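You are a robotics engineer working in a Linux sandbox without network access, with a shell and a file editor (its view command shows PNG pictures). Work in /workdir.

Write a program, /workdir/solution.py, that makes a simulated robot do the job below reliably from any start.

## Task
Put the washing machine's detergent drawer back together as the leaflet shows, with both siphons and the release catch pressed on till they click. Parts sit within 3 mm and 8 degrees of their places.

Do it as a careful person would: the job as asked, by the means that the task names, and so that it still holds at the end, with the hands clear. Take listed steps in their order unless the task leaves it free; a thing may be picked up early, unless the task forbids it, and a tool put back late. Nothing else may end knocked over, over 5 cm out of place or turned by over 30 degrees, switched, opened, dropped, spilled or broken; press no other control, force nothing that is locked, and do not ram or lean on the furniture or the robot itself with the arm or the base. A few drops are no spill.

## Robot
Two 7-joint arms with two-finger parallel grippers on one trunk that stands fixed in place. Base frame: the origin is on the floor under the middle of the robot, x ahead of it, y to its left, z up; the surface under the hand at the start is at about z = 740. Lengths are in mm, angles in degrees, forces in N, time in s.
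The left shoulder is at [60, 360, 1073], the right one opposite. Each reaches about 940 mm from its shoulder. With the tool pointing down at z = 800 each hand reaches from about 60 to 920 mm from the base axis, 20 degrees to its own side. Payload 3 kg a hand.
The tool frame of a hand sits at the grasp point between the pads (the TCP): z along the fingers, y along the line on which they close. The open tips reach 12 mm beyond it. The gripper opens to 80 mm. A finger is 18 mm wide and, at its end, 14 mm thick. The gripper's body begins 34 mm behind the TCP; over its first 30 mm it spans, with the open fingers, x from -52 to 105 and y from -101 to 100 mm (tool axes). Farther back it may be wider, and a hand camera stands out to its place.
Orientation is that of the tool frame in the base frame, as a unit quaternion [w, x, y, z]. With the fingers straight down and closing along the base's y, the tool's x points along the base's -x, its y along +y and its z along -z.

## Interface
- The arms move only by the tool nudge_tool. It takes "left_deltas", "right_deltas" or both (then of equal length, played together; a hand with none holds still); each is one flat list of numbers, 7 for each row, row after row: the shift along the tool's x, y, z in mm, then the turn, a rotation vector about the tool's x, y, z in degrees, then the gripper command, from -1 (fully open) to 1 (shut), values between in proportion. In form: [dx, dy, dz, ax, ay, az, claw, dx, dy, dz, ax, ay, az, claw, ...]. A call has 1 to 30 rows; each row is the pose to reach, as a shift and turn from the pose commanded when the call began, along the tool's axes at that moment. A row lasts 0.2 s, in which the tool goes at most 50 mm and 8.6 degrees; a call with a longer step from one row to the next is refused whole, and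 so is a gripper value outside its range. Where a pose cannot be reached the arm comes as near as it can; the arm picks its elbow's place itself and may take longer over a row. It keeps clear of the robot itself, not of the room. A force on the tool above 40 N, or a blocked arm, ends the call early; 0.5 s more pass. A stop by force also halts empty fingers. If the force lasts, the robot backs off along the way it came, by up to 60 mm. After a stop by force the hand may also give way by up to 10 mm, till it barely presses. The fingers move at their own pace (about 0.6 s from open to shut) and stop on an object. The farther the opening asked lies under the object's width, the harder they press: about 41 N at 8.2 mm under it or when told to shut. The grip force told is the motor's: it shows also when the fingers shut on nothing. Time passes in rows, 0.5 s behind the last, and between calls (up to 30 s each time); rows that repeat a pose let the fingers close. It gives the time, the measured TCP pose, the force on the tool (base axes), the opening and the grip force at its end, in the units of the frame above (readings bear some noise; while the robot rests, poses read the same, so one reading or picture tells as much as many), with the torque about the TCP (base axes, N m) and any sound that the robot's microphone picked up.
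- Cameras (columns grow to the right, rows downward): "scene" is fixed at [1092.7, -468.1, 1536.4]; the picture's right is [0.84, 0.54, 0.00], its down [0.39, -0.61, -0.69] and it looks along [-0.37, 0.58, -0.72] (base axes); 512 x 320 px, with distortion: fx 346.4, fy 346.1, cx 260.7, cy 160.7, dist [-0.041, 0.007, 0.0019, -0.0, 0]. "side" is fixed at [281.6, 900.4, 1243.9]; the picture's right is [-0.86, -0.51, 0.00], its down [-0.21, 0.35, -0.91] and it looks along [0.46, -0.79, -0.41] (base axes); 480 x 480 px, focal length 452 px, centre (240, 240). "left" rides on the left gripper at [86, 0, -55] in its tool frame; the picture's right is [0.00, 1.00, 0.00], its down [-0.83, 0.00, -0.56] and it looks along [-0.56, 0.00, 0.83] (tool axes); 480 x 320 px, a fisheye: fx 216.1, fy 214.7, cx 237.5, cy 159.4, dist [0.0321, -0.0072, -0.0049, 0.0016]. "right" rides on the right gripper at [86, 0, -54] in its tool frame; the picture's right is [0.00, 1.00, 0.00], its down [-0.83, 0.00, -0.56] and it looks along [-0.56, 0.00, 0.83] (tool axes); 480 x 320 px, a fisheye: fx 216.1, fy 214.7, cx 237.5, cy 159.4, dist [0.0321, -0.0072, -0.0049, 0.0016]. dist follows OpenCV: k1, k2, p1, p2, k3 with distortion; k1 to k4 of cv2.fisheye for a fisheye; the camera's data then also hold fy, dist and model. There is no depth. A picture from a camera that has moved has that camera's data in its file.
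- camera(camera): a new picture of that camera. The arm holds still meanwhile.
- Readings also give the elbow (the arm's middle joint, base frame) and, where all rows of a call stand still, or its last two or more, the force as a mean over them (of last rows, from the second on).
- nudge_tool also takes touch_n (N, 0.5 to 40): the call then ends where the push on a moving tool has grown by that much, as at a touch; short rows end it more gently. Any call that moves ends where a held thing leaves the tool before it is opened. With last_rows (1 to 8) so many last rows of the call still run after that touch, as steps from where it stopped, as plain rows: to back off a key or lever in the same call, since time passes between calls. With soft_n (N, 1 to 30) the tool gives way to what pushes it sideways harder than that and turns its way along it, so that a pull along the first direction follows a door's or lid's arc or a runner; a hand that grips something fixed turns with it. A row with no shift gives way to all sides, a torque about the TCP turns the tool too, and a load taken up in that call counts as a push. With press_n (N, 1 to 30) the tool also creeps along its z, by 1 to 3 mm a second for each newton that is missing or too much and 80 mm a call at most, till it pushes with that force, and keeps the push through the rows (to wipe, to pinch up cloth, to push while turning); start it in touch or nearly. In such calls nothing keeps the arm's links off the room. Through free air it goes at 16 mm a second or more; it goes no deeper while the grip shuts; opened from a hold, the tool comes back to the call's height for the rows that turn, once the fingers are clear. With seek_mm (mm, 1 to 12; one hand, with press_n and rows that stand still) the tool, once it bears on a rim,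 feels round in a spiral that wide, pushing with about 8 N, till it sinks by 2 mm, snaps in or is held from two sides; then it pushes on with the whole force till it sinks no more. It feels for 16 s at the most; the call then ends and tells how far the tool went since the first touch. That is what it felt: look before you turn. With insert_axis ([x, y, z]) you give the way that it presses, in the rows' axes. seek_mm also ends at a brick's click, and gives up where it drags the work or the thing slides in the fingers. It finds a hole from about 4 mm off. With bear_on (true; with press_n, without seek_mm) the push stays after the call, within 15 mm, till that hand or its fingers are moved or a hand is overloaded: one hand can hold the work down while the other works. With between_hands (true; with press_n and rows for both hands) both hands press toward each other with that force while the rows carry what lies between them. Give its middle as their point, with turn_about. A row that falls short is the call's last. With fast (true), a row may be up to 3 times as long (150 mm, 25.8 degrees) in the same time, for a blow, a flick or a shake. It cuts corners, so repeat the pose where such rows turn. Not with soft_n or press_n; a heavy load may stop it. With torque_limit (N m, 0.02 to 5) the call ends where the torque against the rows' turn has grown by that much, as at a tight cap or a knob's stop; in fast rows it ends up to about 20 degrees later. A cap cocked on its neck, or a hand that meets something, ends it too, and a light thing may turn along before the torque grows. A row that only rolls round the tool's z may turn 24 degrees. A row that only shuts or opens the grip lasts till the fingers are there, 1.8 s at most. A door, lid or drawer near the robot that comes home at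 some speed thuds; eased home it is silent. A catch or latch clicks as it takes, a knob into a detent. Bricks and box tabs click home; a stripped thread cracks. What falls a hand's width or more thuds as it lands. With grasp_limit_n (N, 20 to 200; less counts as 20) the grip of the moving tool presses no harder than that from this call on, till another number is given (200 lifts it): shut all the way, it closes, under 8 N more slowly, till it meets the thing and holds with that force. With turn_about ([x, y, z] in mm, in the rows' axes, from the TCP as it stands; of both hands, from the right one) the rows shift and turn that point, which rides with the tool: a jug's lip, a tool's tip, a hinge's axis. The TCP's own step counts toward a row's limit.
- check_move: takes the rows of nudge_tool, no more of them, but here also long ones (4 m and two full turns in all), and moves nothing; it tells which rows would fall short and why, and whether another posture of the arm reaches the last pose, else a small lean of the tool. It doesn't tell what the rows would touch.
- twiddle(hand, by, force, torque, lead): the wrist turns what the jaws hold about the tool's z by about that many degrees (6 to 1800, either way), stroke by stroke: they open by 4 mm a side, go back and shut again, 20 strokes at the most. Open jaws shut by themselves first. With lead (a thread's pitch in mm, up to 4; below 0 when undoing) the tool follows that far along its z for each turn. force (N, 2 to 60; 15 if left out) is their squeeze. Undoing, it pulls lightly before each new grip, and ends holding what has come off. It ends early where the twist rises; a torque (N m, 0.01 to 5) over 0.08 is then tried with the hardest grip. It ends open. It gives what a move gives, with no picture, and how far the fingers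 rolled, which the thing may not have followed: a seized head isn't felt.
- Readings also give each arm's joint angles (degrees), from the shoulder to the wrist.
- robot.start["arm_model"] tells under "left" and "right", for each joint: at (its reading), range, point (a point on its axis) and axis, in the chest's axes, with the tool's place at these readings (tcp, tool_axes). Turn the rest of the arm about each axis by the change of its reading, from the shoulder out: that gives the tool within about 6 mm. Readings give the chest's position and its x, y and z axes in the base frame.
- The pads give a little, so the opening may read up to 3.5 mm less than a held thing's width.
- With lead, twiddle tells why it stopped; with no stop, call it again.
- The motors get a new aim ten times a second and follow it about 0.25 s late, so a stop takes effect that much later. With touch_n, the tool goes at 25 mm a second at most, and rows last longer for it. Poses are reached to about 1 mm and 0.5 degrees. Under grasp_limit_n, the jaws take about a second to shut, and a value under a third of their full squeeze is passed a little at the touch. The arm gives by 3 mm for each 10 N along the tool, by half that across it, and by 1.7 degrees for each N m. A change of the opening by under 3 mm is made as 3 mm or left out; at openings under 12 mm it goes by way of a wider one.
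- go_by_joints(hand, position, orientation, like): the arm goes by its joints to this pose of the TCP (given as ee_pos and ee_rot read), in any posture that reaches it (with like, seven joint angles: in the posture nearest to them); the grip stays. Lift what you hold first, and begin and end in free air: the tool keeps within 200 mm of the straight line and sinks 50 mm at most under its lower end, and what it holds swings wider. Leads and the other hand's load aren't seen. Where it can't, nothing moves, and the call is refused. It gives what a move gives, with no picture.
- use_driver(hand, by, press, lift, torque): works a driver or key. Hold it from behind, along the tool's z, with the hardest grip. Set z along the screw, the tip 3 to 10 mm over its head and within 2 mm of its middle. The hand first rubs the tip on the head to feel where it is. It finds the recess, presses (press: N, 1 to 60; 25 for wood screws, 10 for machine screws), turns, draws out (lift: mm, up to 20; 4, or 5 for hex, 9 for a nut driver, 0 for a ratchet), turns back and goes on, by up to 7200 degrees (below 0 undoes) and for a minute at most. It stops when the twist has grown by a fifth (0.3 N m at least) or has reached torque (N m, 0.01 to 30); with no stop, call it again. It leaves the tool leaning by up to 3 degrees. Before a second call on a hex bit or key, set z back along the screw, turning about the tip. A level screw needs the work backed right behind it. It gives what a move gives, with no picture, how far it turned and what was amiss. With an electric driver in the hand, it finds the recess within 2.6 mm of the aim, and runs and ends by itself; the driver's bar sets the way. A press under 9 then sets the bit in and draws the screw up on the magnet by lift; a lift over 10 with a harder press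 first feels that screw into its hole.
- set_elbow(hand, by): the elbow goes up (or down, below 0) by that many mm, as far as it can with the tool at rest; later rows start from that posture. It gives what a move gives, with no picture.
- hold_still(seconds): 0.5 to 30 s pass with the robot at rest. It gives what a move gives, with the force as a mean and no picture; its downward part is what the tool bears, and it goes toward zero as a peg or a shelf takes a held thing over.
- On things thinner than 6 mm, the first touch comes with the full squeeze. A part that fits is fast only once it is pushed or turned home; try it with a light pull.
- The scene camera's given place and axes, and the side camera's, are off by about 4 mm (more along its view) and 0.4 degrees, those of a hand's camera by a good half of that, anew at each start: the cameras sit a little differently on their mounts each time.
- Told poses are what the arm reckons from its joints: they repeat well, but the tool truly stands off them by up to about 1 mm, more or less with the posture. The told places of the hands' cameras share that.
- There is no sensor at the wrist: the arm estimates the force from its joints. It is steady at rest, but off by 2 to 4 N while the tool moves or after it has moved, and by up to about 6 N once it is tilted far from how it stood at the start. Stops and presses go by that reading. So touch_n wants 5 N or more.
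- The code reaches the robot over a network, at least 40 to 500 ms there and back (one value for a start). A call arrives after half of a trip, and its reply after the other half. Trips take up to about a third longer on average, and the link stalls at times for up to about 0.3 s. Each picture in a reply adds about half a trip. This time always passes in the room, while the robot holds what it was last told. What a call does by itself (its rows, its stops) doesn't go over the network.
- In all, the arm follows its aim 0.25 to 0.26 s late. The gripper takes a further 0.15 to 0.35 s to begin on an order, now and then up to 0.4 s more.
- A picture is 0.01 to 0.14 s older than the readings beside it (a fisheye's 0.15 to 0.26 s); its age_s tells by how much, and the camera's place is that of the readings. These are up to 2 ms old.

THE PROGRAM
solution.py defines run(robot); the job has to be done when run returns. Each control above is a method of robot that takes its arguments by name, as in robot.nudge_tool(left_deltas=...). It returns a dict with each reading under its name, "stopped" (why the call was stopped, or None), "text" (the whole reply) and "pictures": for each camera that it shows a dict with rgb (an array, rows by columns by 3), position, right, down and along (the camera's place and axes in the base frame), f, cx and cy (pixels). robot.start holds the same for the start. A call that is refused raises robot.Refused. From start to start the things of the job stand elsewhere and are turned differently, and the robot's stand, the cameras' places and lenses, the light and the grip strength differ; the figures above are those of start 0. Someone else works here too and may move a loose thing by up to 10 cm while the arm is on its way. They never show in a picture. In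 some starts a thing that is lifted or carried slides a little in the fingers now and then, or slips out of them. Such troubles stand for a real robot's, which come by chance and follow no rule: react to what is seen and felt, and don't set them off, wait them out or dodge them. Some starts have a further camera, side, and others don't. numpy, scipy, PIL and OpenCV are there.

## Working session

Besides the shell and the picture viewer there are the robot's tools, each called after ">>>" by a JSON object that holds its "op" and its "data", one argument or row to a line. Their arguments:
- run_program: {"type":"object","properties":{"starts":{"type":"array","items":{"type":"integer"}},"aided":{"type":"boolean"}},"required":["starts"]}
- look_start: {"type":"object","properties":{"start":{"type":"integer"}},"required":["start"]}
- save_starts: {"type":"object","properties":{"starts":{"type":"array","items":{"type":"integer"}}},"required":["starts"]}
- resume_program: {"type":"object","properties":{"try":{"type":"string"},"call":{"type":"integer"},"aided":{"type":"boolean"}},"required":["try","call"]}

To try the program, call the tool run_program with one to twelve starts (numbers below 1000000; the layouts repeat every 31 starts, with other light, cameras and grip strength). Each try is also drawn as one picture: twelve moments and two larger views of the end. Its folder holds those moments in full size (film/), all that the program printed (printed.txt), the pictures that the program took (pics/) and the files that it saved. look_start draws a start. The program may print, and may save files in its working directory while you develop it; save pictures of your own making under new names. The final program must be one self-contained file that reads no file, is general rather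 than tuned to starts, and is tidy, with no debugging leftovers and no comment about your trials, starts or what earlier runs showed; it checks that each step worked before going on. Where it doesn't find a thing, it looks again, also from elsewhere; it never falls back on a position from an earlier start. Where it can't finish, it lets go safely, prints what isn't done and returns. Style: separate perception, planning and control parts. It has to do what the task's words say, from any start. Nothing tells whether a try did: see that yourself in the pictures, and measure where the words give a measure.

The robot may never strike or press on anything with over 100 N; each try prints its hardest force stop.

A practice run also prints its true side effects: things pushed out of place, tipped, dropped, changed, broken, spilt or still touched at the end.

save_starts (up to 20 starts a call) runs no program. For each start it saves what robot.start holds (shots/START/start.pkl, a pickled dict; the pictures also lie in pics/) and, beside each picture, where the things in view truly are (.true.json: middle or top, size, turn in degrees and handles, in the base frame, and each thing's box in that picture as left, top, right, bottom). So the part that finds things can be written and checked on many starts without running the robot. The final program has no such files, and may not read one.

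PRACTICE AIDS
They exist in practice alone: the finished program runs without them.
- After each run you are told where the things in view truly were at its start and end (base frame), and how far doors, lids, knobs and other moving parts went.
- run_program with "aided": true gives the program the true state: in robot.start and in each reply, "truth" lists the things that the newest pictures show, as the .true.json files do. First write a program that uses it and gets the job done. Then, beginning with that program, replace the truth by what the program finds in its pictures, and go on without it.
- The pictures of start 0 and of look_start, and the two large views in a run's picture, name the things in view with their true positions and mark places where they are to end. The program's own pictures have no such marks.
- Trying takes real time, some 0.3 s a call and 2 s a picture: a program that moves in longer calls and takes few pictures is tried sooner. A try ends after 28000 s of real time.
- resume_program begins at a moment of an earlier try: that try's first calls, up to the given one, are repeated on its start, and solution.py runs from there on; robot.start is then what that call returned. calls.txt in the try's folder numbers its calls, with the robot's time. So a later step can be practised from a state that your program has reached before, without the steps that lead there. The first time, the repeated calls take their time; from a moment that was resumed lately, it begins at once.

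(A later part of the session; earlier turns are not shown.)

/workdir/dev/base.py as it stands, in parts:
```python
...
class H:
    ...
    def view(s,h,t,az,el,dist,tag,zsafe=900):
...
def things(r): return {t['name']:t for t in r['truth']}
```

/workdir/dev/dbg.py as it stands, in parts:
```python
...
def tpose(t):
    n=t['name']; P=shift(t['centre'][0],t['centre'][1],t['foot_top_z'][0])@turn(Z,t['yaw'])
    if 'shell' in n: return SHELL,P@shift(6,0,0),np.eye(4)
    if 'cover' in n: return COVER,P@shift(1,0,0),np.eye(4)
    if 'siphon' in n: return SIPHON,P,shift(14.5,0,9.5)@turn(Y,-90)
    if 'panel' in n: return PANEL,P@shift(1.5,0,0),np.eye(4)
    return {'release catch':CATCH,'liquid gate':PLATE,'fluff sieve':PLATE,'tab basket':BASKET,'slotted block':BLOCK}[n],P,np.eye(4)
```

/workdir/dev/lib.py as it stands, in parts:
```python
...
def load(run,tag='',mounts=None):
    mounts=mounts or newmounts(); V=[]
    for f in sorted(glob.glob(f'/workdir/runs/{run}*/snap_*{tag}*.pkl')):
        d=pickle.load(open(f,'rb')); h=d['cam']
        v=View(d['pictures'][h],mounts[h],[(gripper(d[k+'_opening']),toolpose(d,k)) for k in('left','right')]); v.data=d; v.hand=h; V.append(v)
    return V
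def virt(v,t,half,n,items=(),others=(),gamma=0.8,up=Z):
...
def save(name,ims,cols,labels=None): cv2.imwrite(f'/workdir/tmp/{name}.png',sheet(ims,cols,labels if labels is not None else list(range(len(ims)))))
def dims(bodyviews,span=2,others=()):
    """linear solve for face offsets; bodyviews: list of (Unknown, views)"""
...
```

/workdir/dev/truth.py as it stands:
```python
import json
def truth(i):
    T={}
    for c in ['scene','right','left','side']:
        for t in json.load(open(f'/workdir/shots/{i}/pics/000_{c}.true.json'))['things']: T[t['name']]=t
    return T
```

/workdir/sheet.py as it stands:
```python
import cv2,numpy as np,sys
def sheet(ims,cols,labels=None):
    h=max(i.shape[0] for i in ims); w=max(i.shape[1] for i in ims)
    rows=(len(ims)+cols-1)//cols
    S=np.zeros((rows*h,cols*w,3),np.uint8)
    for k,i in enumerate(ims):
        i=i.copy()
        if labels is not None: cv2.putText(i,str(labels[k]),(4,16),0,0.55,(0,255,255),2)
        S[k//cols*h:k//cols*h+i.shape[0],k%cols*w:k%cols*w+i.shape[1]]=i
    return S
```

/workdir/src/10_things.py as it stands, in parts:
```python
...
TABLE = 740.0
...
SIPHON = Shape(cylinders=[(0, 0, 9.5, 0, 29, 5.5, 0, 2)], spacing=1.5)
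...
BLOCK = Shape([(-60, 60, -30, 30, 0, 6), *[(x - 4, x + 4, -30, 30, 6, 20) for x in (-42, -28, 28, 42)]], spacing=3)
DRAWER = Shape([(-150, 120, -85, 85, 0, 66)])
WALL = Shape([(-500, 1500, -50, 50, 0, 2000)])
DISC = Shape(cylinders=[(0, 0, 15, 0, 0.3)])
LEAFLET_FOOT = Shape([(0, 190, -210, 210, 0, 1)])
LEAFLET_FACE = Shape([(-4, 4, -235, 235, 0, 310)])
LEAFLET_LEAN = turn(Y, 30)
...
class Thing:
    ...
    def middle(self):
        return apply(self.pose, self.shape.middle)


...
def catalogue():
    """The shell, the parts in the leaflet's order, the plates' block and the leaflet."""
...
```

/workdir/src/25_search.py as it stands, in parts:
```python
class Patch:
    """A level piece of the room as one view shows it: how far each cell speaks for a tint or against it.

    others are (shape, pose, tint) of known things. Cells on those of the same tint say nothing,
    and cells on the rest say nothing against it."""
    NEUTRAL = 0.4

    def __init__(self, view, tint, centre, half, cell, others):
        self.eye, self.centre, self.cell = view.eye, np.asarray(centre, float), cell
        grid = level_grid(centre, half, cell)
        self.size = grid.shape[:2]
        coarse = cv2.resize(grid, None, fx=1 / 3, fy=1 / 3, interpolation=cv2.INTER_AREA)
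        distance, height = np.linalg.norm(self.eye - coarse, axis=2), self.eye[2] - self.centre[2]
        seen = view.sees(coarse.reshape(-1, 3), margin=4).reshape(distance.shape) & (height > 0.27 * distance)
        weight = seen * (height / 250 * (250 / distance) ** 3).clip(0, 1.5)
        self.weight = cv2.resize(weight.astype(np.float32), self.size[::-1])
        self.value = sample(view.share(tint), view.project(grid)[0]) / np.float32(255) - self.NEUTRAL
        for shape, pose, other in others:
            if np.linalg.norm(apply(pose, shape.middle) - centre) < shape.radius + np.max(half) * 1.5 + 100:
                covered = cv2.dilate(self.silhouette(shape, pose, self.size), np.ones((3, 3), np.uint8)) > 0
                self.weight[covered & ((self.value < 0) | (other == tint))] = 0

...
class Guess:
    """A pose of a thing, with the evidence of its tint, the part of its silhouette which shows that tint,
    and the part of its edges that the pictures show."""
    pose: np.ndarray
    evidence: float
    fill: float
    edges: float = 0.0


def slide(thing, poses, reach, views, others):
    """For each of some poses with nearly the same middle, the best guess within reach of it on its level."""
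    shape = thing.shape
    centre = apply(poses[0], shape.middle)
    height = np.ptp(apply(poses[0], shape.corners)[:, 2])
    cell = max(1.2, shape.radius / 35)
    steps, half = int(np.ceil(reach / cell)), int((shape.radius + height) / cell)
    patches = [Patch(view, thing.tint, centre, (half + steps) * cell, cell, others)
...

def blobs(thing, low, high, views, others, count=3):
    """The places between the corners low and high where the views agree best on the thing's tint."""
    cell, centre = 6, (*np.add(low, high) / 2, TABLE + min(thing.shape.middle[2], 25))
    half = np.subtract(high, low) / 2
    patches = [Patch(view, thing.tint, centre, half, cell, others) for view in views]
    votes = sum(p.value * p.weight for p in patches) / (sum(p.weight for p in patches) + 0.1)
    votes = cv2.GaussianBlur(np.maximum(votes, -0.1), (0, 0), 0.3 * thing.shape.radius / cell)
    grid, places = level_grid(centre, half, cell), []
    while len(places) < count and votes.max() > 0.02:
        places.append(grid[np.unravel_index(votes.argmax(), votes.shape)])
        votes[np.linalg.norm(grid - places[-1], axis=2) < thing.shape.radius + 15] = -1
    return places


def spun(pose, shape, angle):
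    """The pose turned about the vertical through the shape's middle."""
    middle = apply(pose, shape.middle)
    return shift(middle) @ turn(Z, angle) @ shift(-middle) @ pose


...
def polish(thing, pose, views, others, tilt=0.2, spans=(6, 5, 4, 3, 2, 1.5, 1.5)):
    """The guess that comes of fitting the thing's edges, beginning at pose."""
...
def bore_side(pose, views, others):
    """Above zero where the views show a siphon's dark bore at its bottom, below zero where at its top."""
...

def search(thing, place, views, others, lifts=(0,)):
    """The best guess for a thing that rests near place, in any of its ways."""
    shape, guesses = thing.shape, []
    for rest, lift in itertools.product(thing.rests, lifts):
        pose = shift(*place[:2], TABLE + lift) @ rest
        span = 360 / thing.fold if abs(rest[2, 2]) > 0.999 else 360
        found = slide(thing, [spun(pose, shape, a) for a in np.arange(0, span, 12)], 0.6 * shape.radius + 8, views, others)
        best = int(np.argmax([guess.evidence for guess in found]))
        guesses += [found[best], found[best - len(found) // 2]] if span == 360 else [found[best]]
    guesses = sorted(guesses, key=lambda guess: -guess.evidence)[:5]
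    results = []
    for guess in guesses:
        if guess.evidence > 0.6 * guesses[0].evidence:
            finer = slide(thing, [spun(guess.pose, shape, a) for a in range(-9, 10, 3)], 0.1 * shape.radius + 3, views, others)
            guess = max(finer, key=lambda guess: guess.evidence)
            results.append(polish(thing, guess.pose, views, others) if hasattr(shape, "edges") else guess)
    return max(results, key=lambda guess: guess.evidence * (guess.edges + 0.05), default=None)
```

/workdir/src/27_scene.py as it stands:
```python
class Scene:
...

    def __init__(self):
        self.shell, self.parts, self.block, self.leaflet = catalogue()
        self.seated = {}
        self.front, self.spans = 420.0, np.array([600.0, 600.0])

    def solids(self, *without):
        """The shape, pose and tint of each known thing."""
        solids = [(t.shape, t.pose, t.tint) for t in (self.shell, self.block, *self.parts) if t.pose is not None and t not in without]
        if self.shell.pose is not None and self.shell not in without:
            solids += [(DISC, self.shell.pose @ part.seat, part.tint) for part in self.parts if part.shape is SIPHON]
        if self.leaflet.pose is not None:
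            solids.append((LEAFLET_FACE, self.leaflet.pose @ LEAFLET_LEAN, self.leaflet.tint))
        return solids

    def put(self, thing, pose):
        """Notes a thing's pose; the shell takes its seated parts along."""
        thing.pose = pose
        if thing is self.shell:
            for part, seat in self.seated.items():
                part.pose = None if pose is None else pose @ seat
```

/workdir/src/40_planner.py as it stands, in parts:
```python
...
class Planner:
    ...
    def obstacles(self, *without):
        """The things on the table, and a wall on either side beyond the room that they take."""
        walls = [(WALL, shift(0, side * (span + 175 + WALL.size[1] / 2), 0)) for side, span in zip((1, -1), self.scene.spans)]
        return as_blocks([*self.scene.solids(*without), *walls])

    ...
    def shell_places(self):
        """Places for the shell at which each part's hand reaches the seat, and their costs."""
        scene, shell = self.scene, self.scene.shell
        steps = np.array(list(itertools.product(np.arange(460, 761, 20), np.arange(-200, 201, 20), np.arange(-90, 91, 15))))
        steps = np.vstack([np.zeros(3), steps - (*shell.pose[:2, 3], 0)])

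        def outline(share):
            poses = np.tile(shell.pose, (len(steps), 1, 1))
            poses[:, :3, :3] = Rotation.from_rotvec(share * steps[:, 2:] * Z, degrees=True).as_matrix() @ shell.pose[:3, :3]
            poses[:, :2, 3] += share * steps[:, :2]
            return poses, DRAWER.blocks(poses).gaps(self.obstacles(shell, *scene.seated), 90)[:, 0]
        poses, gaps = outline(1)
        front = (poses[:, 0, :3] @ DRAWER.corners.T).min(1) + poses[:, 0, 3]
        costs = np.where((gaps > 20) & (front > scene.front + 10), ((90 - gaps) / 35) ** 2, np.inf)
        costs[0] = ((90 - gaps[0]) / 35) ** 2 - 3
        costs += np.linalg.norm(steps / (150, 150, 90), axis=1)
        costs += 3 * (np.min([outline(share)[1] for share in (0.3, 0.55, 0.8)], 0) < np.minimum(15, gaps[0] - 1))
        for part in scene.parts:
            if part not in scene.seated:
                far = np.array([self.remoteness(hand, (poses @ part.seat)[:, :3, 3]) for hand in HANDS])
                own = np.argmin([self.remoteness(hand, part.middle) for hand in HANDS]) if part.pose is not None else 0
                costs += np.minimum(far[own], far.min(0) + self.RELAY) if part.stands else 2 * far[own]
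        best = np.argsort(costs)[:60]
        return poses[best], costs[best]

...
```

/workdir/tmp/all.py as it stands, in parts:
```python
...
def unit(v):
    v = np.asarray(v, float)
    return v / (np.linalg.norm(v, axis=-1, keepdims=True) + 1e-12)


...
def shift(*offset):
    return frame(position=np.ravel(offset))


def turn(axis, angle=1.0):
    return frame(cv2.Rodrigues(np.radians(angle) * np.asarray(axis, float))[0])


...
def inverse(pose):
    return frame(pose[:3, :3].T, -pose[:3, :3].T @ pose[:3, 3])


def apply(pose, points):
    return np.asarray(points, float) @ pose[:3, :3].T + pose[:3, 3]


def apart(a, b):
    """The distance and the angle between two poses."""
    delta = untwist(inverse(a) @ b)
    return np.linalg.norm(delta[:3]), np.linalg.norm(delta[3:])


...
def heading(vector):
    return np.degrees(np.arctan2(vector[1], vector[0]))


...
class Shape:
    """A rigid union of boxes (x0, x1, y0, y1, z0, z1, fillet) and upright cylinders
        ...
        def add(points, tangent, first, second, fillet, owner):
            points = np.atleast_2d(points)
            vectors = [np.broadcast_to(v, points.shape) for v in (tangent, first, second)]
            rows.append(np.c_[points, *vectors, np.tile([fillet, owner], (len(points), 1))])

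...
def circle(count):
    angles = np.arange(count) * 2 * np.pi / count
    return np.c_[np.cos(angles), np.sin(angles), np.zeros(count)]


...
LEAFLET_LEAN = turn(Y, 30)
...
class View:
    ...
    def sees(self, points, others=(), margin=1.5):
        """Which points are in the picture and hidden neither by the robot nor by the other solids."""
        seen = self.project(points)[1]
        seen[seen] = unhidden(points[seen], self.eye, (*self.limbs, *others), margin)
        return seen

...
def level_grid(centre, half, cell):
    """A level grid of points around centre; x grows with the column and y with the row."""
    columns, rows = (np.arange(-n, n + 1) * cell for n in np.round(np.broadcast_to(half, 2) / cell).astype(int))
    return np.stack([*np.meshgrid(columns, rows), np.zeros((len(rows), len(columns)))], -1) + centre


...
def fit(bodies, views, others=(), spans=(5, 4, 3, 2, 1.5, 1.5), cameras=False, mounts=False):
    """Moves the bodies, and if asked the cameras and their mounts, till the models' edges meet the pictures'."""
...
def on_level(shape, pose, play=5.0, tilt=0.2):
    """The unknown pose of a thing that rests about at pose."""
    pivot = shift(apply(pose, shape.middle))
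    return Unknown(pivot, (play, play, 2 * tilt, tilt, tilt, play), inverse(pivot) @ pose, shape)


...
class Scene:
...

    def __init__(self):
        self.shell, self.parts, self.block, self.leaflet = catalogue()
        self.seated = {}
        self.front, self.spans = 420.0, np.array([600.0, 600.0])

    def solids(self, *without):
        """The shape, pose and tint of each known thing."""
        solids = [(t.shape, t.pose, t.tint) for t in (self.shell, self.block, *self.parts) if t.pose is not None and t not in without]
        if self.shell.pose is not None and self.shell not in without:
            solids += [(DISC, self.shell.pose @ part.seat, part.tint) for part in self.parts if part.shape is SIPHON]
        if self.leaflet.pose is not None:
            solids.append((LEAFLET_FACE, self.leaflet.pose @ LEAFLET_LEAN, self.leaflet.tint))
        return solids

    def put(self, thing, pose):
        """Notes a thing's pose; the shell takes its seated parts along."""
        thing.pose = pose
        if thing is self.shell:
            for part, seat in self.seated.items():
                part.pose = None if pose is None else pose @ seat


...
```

View /workdir/tmp/a.png

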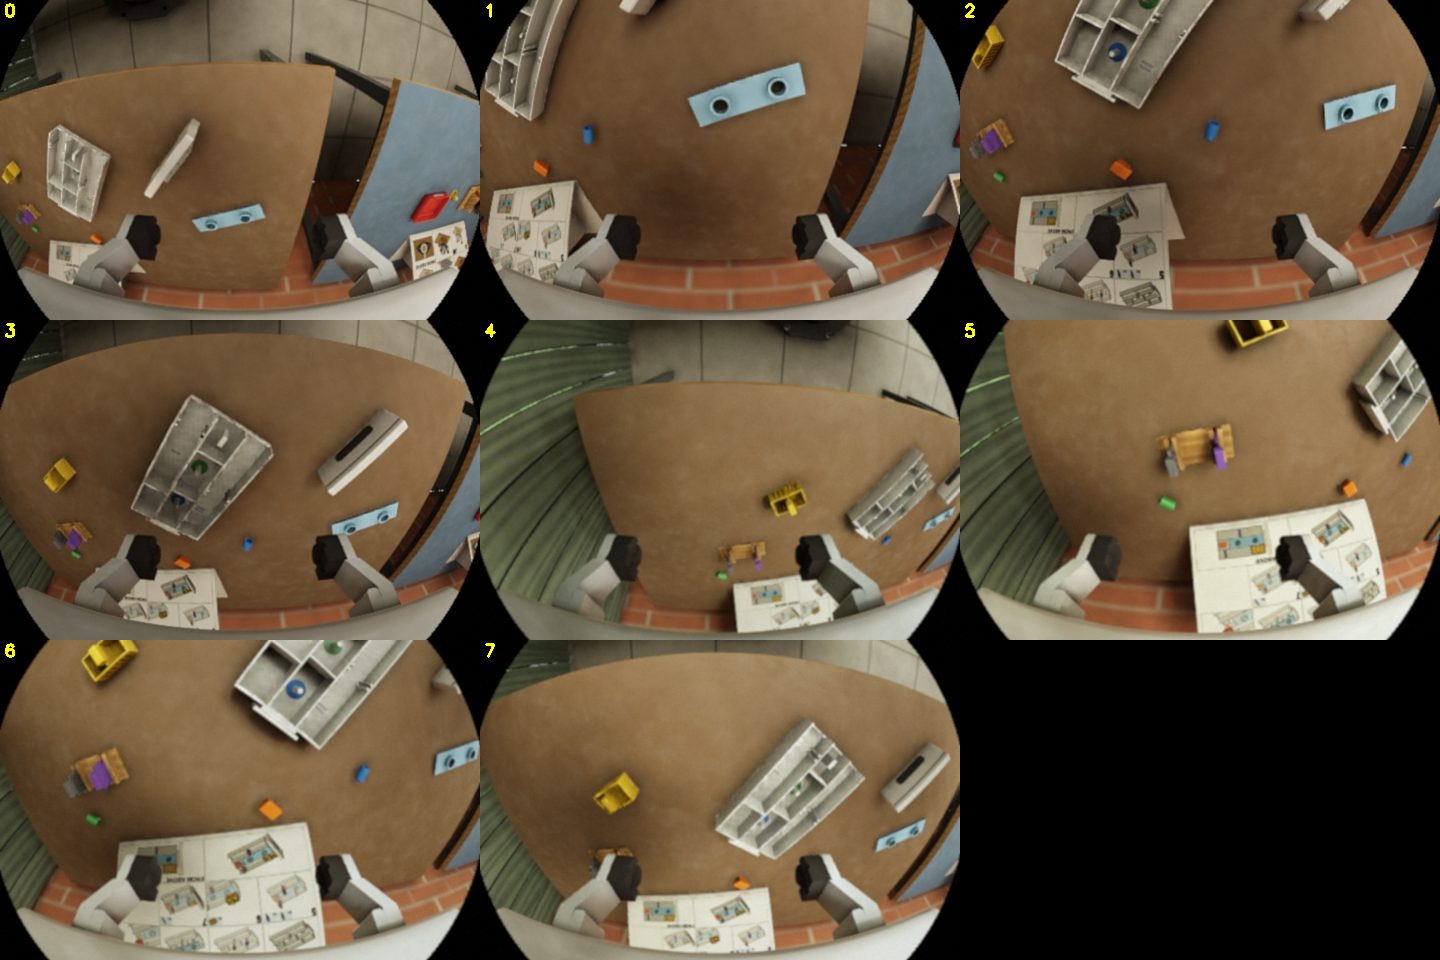

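```bash
cd /workdir && python - <<'E'
p='src/25_search.py'; s=open(p).read()
a=s.index("def blobs("); b=s.index("def spun(")
s=s[:a]+'''def poll(tint, low, high, height, views, others, cell):
    """A level grid between the corners low and high, and how far the views agree that each point shows the tint."""
    centre, half = (*np.add(low, high) / 2, height), np.abs(np.subtract(high, low)) / 2 + cell
    patches = [Patch(view, tint, centre, half, cell, others) for view in views]
    return level_grid(centre, half, cell), sum(p.value * p.weight for p in patches) / (sum(p.weight for p in patches) + 0.1)


def table_top(views):
    """The near right and the far left corner of the table."""
    grid, votes = poll("table", (280, -950), (1100, 950), TABLE, views, [], 10)
    xs, ys = grid[0, :, 0], grid[:, 0, 1]
    off_x = xs[np.percentile(votes[np.abs(ys) < 400], 70, axis=0) <= 0]
    off_y = ys[np.percentile(votes[:, (xs > 480) & (xs < 880)], 85, axis=1) <= 0]
    return (np.array([off_x[off_x < 500].max(initial=xs[0]), off_y[off_y < -400].max(initial=ys[0])]),
            np.array([xs[-1], off_y[off_y > 400].min(initial=ys[-1])]))


def blobs(thing, low, high, views, others, count):
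    """The places between the corners low and high where the views agree best on the thing's tint."""
    cell, places = 6, []
    grid, votes = poll(thing.tint, low, high, TABLE + min(thing.shape.middle[2], 30), views, others, cell)
    votes = cv2.GaussianBlur(np.maximum(votes, -0.1), (0, 0), 0.25 * thing.shape.radius / cell)
    while len(places) < count and votes.max() > 0.02:
        places.append(grid[np.unravel_index(votes.argmax(), votes.shape)])
        votes[np.linalg.norm(grid - places[-1], axis=2) < thing.shape.radius + 15] = -1
    return places


def best_views(views, place, count=3):
    """The views that show the surroundings of a place best."""
    points = place + 25 * circle(8)
    return sorted(views, key=lambda view: np.linalg.norm(view.eye - place) / (view.sees(points).mean() + 0.01))[:count]


'''+s[b:]
s=s.replace('''    edges: float = 0.0
''','''    edges: float = 0.0

    @property
    def merit(self):
        return self.evidence * (self.edges + 0.02) ** 2

    @property
    def sound(self):
        return self.fill > 0.4 and self.edges > 0.3
''')
a=s.index("def search(")
s=s[:a]+'''def refine(thing, pose, reach, views, others):
    """The best guess for a thing that lies within reach of pose and is turned by a few degrees at most."""
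    guesses = slide(thing, [spun(pose, thing.shape, angle) for angle in range(-9, 10, 3)], reach, views, others)
    return polish(thing, max(guesses, key=lambda guess: guess.evidence).pose, views, others)


def search(thing, place, views, others):
    """The best guess for a thing that rests near place, in any of its ways."""
    shape, guesses = thing.shape, []
    for k, rest in enumerate(thing.rests):
        pose = shift(*place[:2], TABLE + (0 if thing.stands or k else SLOT_FLOOR)) @ rest
        span = 360 / thing.fold if abs(rest[2, 2]) > 0.999 else 360
        found = slide(thing, [spun(pose, shape, a) for a in np.arange(0, span, 12)], 0.6 * shape.radius + 8, views, others)
        best = int(np.argmax([guess.evidence for guess in found]))
        guesses += [found[best], found[best - len(found) // 2]] if span == 360 else [found[best]]
    most = max(guess.evidence for guess in guesses)
    results = [refine(thing, guess.pose, 0.1 * shape.radius + 3, views, others) for guess in guesses if guess.evidence > 0.7 * most]
    return max(results, key=lambda guess: guess.merit, default=None)


'''
open(p,'w').write(s)

p='src/10_things.py'; s=open(p).read()
s=s.replace("DRAWER = Shape(","SLOT_FLOOR = 6.0\nDRAWER = Shape(")
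open(p,'w').write(s)

p='src/27_scene.py'; s=open(p).read()
s=s.replace("self.front, self.spans = 420.0, np.array([600.0, 600.0])","self.low, self.high = np.array([420.0, -750.0]), np.array([1100.0, 750.0])")
s=s.rstrip()+'''

    def chart(self, views):
        """Finds the table's edges and the leaflet."""
        self.low, self.high = table_top(views)
        poses = [shift(900, 0, TABLE) @ turn(Z, angle) for angle in range(-21, 22, 3)]
        guess = max(slide(self.leaflet, poses, 260, views, []), key=lambda guess: guess.evidence)
        self.leaflet.pose = guess.pose if guess.fill > 0.4 else None

    def locate(self, thing, views, centre=None, reach=140):
        """Looks for a thing in the views, around centre or on the whole table. Returns whether it was found."""
        low, high = self.low + 15, self.high - 15
        if centre is not None:
            low, high = np.maximum(low, centre[:2] - reach), np.minimum(high, centre[:2] + reach)
        others, guesses = self.solids(thing), []
        for place in blobs(thing, low, high, views, others, 3):
            guess = search(thing, place, best_views(views, place), others)
            LAST.append(guess)
            if guess and guess.sound:
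                guesses.append(guess)
                if guess.edges > 0.45:
                    break
        if guesses:
            self.put(thing, max(guesses, key=lambda guess: guess.merit).pose)
        return bool(guesses)


LAST=[]
'''
open(p,'w').write(s)

p='src/40_planner.py'; s=open(p).read()
s=s.replace('''        """The things on the table, and a wall on either side beyond the room that they take."""
        walls = [(WALL, shift(0, side * (span + 175 + WALL.size[1] / 2), 0)) for side, span in zip((1, -1), self.scene.spans)]
''','''        """The things on the table, and a wall a little beyond either of its sides."""
        walls = [(WALL, shift(0, edge + np.sign(edge) * (115 + WALL.size[1] / 2), 0)) for edge in (self.scene.low[1], self.scene.high[1])]
''')
s=s.replace("scene.front","scene.low[0]")
open(p,'w').write(s)
E
cat > dev/t10.py <<'E'
exec(open('/workdir/dev/lib.py').read())
import time
NAMES={'shell':'detergent drawer shell','blue siphon':'blue siphon','green siphon':'green siphon','cover':'siphon cover','release catch':'release catch','sieve':'fluff sieve','gate':'liquid gate','basket':'tab basket','front panel':'front panel','block':'slotted block'}
def test(V,T,tag):
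    sc=Scene(); P={p.name:p for p in sc.parts}; t0=time.time(); sc.chart(V); L=sc.leaflet.pose
    print(tag,'table',sc.low,sc.high,'leaflet',None if L is None else (L[:2,3],round(heading(L[:3,0]))),f'{time.time()-t0:.1f}')
    for th in [sc.shell,P['cover'],P['front panel'],P['basket'],P['gate'],P['release catch'],P['blue siphon'],P['green siphon'],sc.block,P['sieve']]:
        t=time.time(); LAST.clear(); ok=sc.locate(th,V); G=[(round(x.evidence),round(float(x.fill),2),round(float(x.edges),2)) for x in LAST if x]
        if not ok: print(tag,'NONE',th.name,G); continue
        b=bore_side(th.pose,V,sc.solids(th)) if th.shape is SIPHON else 0
        if b<0: th.pose=th.pose@shift(0,0,29)@turn(Y,180)
        if NAMES[th.name] not in T: continue
        s,B,tail=tpose(T[NAMES[th.name]]); R=B@tail
        e=np.linalg.norm(apply(R,s.middle)-th.middle); a=min(apart(R@w,th.pose)[1] for w in th.twins) if s is not SIPHON else np.degrees(np.arccos(np.clip(R[:3,2]@th.pose[:3,2],-1,1)))
        bad=e>9 or a>8
        if bad or verbose: print(tag,'BAD' if bad else '   ',f'{th.name:14s} e={e:5.1f} a={a:5.1f} bore {b:.2f} t {time.time()-t:.1f}',G)
    pickle.dump((sc.low,sc.high,sc.leaflet.pose),open(f'/workdir/tmp/room{int(tag.split("start")[1])%31}.pkl','wb'))
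    print(tag,f'{time.time()-t0:.1f}s',flush=True)
if __name__=='__main__':
  verbose=sys.argv[1]=='v'
  for a in sys.argv[2:]:
    f=glob.glob(f'/workdir/runs/{a}/truth.pkl')
    test(load(a)[:8],{**truth(int(a.split('start')[1])%31),**(pickle.load(open(f[0],'rb')) if f and '011' in a else {})},a)
E
python dev/t10.py v 011_start38 011_start31
```

```text
011_start38 table [ 360. -720.] [1110.  670.] leaflet (array([ 939.51, -151.46]), 9) 0.4
011_start38     shell          e=  4.7 a=  0.2 bore 0.00 t 0.6 [(21655, 0.91, 0.53)]
011_start38 BAD cover          e=  5.1 a=179.9 bore 0.00 t 0.8 [(4227, 0.88, 0.66)]
011_start38     front panel    e=  3.3 a=  0.2 bore 0.00 t 2.3 [(2036, 0.93, 0.16), (2434, 0.91, 0.19), (4307, 0.89, 0.47)]
011_start38     basket         e=  2.3 a=  0.5 bore 0.00 t 2.0 [(1536, 0.84, 0.48)]
011_start38     gate           e=  2.4 a=  0.1 bore 0.00 t 0.5 [(640, 0.78, 0.48)]
011_start38     release catch  e=  3.8 a=  1.1 bore 0.00 t 2.8 [(147, 0.52, 0.44), (0, 0.09, 0.19), (2, 0.26, 0.28)]
011_start38     blue siphon    e=  4.7 a=  0.6 bore 0.02 t 0.5 [(209, 0.65, 0.55)]
011_start38 BAD green siphon   e=  3.4 a=178.8 bore 0.00 t 0.4 [(240, 0.87, 0.49)]
011_start38     block          e=  2.3 a=  0.2 bore 0.00 t 0.3 [(1245, 0.65, 0.47)]
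011_start38 BAD sieve          e=1099.1 a= 85.5 bore 0.00 t 0.9 [(385, 0.92, 0.23), (404, 0.94, 0.22), (490, 0.91, 0.38)]
011_start38 11.6s
011_start31 table [ 360. -630.] [1110.  810.] leaflet (array([952.68, 105.37]), -3) 0.4
011_start31     shell          e=  3.1 a=  0.2 bore 0.00 t 0.7 [(20570, 0.86, 0.57)]
011_start31 BAD cover          e=  5.8 a=180.0 bore 0.00 t 0.9 [(2108, 0.76, 0.65)]
011_start31     front panel    e=  4.1 a=  0.7 bore 0.00 t 2.1 [(1937, 0.94, 0.13), (1716, 0.91, 0.19), (4822, 0.9, 0.5)]
011_start31     basket         e=  2.5 a=  0.9 bore 0.00 t 2.2 [(2250, 0.8, 0.54)]
011_start31     gate           e=  1.5 a=  0.3 bore 0.00 t 1.1 [(686, 0.75, 0.42), (2, 0.19, 0.0)]
011_start31     release catch  e=  1.2 a=  0.5 bore 0.00 t 1.0 [(124, 0.47, 0.53)]
011_start31     blue siphon    e=  3.4 a=  1.5 bore 0.17 t 0.4 [(90, 0.53, 0.71)]
011_start31     green siphon   e=  1.8 a=  1.2 bore 0.01 t 0.5 [(466, 0.89, 0.65)]
011_start31     block          e=  2.4 a=  0.2 bore 0.00 t 0.3 [(1464, 0.63, 0.47)]
011_start31     sieve          e=  1.7 a=  1.2 bore 0.00 t 1.1 [(496, 0.79, 0.4), (396, 0.94, 0.23), (341, 0.9, 0.27)]
011_start31 10.7s
```

```bash
cd /workdir && cat > dev/t11.py <<'E'
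exec(open('/workdir/dev/lib.py').read())
ims=[]
for a in sys.argv[1:]:
    V=load(a); sc=Scene(); sc.chart(V); L=sc.leaflet.pose
    S=Shape([(-.5,.5,-210,210,0,297)],spacing=6)
    b=on_level(S,L@LEAFLET_LEAN,play=15); fit([b],V,spans=(12,10,8,6,4,3,2,1.5)); print(a,L[:2,3],heading(L[:3,0]),b.delta,b.support/b.count)
    for k in (2,6):
        ims.append(virt(V[k],b.pose[:3,3]+(0,0,40),(330,160),480,[(S,L@LEAFLET_LEAN),(S,b.pose)]))
    dims([(b,V)],3)
save('a',ims,4)
E
python dev/t11.py 011_start38 011_start31 011_start33 011_start40
```

```text
011_start38 [ 939.51 -151.46] 9.0 [  1.14 -21.     0.91  -0.    -0.06   0.12] 0.6333380660884776
box 0    -1.3~    -1.5~  -210.2~   210.8      0.6    297.0?   d [-0.8 -2.  -0.2  0.8  0.6  0. ]
011_start31 [952.68 105.37] -3.0000000000000004 [-2.11 -4.2   0.14  0.06 -0.04 -1.16] 0.8439392844262157
box 0     0.0~    -1.8?  -210.3    210.7     -0.2    297.0?   d [ 0.5 -2.3 -0.3  0.7 -0.2  0. ]
011_start33 [946.1  105.37] -6.000000000000001 [-10.69  -4.95   1.74   0.15   0.09   2.01] 0.6704087203767697
box 0    -1.9~    -0.4~  -209.9    209.4      0.9    297.0?   d [-1.4 -0.9  0.1 -0.6  0.9  0. ]
011_start40 [926.34 105.37] -3.0000000000000004 [-3.9  -5.84  1.51  0.32  0.11  0.54] 0.621335945659294
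box 0    -2.9~    -2.3?  -210.3    209.1~     0.9    297.0?   d [-2.4 -2.8 -0.3 -0.9  0.9  0. ]
```

```bash
cd /workdir && python - <<'E'
p='src/10_things.py'; s=open(p).read()
s=s.replace("LEAFLET_FACE = Shape([(-4, 4, -235, 235, 0, 310)])","LEAFLET_FACE = Shape([(-0.5, 0.5, -210, 210, 0, 297)], spacing=6)\nLEAFLET_BOARD = Shape([(-6, 30, -218, 218, 0, 305)])")
s=s.replace("LEAFLET_FOOT = Shape([(0, 190, -210, 210, 0, 1)])","LEAFLET_FOOT = Shape([(0, 280, -212, 212, 0, 1)])")
open(p,'w').write(s)
p='src/25_search.py'; s=open(p).read()
s=s.replace('''    others are (shape, pose, tint) of known things. Cells on those of the same tint say nothing,
    and cells on the rest say nothing against it."""''','''    others are (shape, pose, tint) of known things. Cells on those of the same tint or of none say nothing,
    and cells on the rest say nothing against it."""''')
s=s.replace("(other == tint))","(other in (tint, None)))")
open(p,'w').write(s)
E
cat > src/27_scene.py <<'E'
class Scene:
    """What is known about the things on the table; a thing's pose is None while it is lost."""

    def __init__(self):
        self.shell, self.parts, self.block, self.leaflet = catalogue()
        self.things = [self.shell, *sorted([*self.parts, self.block], key=lambda t: (t.tint == "pale", -t.shape.radius))]
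        self.seated = {}
        self.low, self.high = np.array([420.0, -750.0]), np.array([1100.0, 750.0])

    def solids(self, *without):
        """The shape, pose and tint of each known thing."""
        solids = [(t.shape, t.pose, t.tint) for t in self.things if t.pose is not None and t not in without]
        if self.leaflet.pose is not None:
            solids += [(LEAFLET_BOARD, self.leaflet.pose @ LEAFLET_LEAN, None), (LEAFLET_FOOT, self.leaflet.pose, None)]
        return solids

    def backdrop(self, *without):
        """The solids, the coloured discs in the shell and the floor around the table."""
        (x, right), left = self.low + 10, self.high[1] - 10
        floor = Shape([(x - 150, x, right, left, -1, 0), (x - 150, 1200, right - 150, right, -1, 0), (x - 150, 1200, left, left + 150, -1, 0)])
        others = [*self.solids(*without), (floor, shift(0, 0, TABLE), None)]
        if self.shell.pose is not None and self.shell not in without:
            others += [(DISC, self.shell.pose @ part.seat, part.tint) for part in self.parts if part.shape is SIPHON]
        return others

    def put(self, thing, pose):
        """Notes a thing's pose; the shell takes its seated parts along."""
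        thing.pose = pose
        if thing is self.shell:
            for part, seat in self.seated.items():
                part.pose = None if pose is None else pose @ seat

    def chart(self, views):
        """Finds the table's edges and the leaflet."""
        self.low, self.high = table_top(views)
        poses = [shift(900, 0, TABLE) @ turn(Z, angle) for angle in range(-21, 22, 3)]
        guess = max(slide(self.leaflet, poses, 260, views, []), key=lambda guess: guess.evidence)
        if guess.fill > 0.4:
            face = on_level(LEAFLET_FACE, guess.pose @ LEAFLET_LEAN, play=15)
            fit([face], views, spans=(14, 12, 10, 8, 6, 4, 3, 2))
            self.leaflet.pose = face.pose @ inverse(LEAFLET_LEAN)

    def locate(self, thing, views, centre=None, reach=140):
        """Looks for a thing in the views, around centre or on the whole table. Returns whether it was found."""
        low, high = self.low + 15, self.high - 15
        if centre is not None:
            low, high = np.maximum(low, centre[:2] - reach), np.minimum(high, centre[:2] + reach)
        others, guesses = self.backdrop(thing), []
        for place in blobs(thing, low, high, views, others, 3):
            guess = search(thing, place, best_views(views, place), others)
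            LAST.append(guess)
            if guess and guess.sound:
                guesses.append(guess)
                if guess.edges > 0.45:
                    break
        if guesses:
            self.put(thing, max(guesses, key=lambda guess: guess.merit).pose)
        return bool(guesses)


LAST=[]
E
python - <<'E'
p='/workdir/dev/t10.py'; s=open(p).read()
import re
s=re.sub(r"for th in \[sc.shell.*\]:","for th in sc.things:",s)
open(p,'w').write(s)
E
(python dev/t10.py q 011_start3{1,2,3,4,5,6} > tmp/m0.txt & sleep 2;  python dev/t10.py q 011_start3{7,8,9} 011_start4{0,1} 009_start19 009_start27 > tmp/m1.txt; wait; cat tmp/m0.txt tmp/m1.txt)
```

```text
011_start31 table [ 360. -630.] [1110.  810.] leaflet (array([950.81, 102.86]), -4) 0.5
011_start31 BAD cover          e=  5.8 a=180.0 bore 0.00 t 0.9 [(2108, 0.76, 0.65)]
011_start31 10.8s
011_start32 table [ 360. -720.] [1110.  630.] leaflet (array([947.  , -66.54]), 9) 0.5
011_start32 BAD blue siphon    e=  3.4 a=179.4 bore -0.12 t 0.5 [(269, 0.68, 0.68)]
011_start32 BAD green siphon   e=  3.9 a=179.9 bore 0.02 t 0.5 [(398, 0.86, 0.52)]
011_start32 13.9s
011_start33 table [ 360. -620.] [1110.  720.] leaflet (array([935.07,  98.1 ]), -4) 0.5
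011_start33 BAD blue siphon    e=  5.2 a=178.0 bore 0.23 t 0.4 [(149, 0.63, 0.57)]
011_start33 12.0s
011_start34 table [ 410. -660.] [1110.  660.] leaflet (array([975.03,  45.44]), -2) 0.5
011_start34 BAD cover          e=  2.8 a=179.6 bore 0.00 t 0.9 [(3835, 0.89, 0.57)]
011_start34 9.2s
011_start35 table [ 360. -550.] [1110.  920.] leaflet (array([937.64, 200.65]), -8) 0.5
011_start35 BAD cover          e=  1.6 a=179.8 bore 0.00 t 0.9 [(3153, 0.84, 0.61)]
011_start35 9.8s
011_start36 table [ 360. -710.] [1110.  660.] leaflet (array([939.3 ,  21.47]), -3) 0.5
011_start36 11.0s
011_start37 table [ 360. -730.] [1110.  650.] leaflet (array([710.4 , -80.58]), 21) 0.5
011_start37 NONE shell [(2599, 0.91, 0.23), (2596, 0.9, 0.23)]
011_start37 NONE gate []
011_start37 NONE release catch [(124, 0.49, 0.29), (10, 0.44, 0.18), (2, 0.19, 0.28)]
011_start37 NONE blue siphon []
011_start37 BAD sieve          e=235.7 a= 90.3 bore 0.00 t 1.6 [(1537, 0.89, 0.35), (347, 0.91, 0.41), (376, 0.92, 0.35)]
011_start37 13.8s
011_start38 table [ 360. -720.] [1110.  670.] leaflet (array([ 940.57, -172.25]), 9) 0.5
011_start38 BAD cover          e=  5.1 a=179.9 bore 0.00 t 1.0 [(4227, 0.88, 0.66)]
011_start38 BAD green siphon   e=  3.4 a=178.8 bore 0.00 t 0.4 [(240, 0.87, 0.49)]
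011_start38 12.4s
011_start39 table [ 410. -660.] [1110.  660.] leaflet (array([956.29, -55.81]), -2) 0.5
011_start39 10.1s
011_start40 table [ 360. -610.] [1110.  740.] leaflet (array([921.66,  99.3 ]), -2) 0.5
011_start40 BAD green siphon   e=  8.3 a= 90.0 bore 0.36 t 0.6 [(250, 0.78, 0.33)]
011_start40 12.1s
011_start41 table [ 360. -710.] [1110.  640.] leaflet (array([942.24, -56.45]), -9) 0.5
011_start41 BAD cover          e=  1.6 a=179.5 bore 0.00 t 0.8 [(3217, 0.84, 0.66)]
011_start41 10.7s
009_start19 table [ 370. -610.] [1110.  760.] leaflet (array([919.67, -85.23]), 13) 0.5
009_start19 BAD cover          e=  4.5 a=179.7 bore 0.00 t 0.9 [(3586, 0.86, 0.68)]
009_start19 BAD green siphon   e=  2.4 a=178.8 bore -0.07 t 0.6 [(469, 0.83, 0.45)]
009_start19 10.3s
009_start27 table [ 410. -830.] [1110.  680.] leaflet (array([984.8 , -84.26]), -15) 0.5
009_start27 BAD release catch  e=212.8 a=180.0 bore 0.00 t 2.5 [(42, 0.42, 0.22), (55, 0.67, 0.25), (27, 0.54, 0.31)]
009_start27 BAD green siphon   e=  1.9 a=176.4 bore -0.17 t 0.7 [(360, 0.85, 0.39)]
009_start27 NONE front panel [(3068, 0.89, 0.26), (3259, 0.85, 0.26), (591, 0.57, 0.24)]
009_start27 BAD sieve          e=1061.2 a= 91.3 bore 0.00 t 1.4 [(733, 0.91, 0.2), (987, 0.86, 0.26), (561, 0.93, 0.43)]
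009_start27 13.1s
```

```bash
cd /workdir && cat > dev/t11.py <<'E'
exec(open('/workdir/dev/lib.py').read())
ims=[];lab=[]
for a,n in (('011_start32','blue'),('011_start32','green'),('011_start33','blue'),('009_start19','green'),('009_start27','green'),('011_start31','blue'),('011_start40','green')):
    V=load(a)[:8]; s,B,tail=tpose(truth(int(a.split('start')[1])%31)[n+' siphon']); R=B@tail; m=apply(R,s.middle)
    W=[v for v in V if v.sees(m[None])[0]]
    f=lambda v:-unit(v.eye-m)@R[:3,2]
    W=sorted(W,key=lambda v:f(v)*400/np.linalg.norm(v.eye-m))
    for v in W[:2]+W[-2:]:
        ims.append(virt(v,m,35,170)); lab.append(f'{a[-2:]}{n[0]} {f(v):.2f}')
save('a',ims,8,lab)
E
python dev/t11.py
```

```text
(no output)
```

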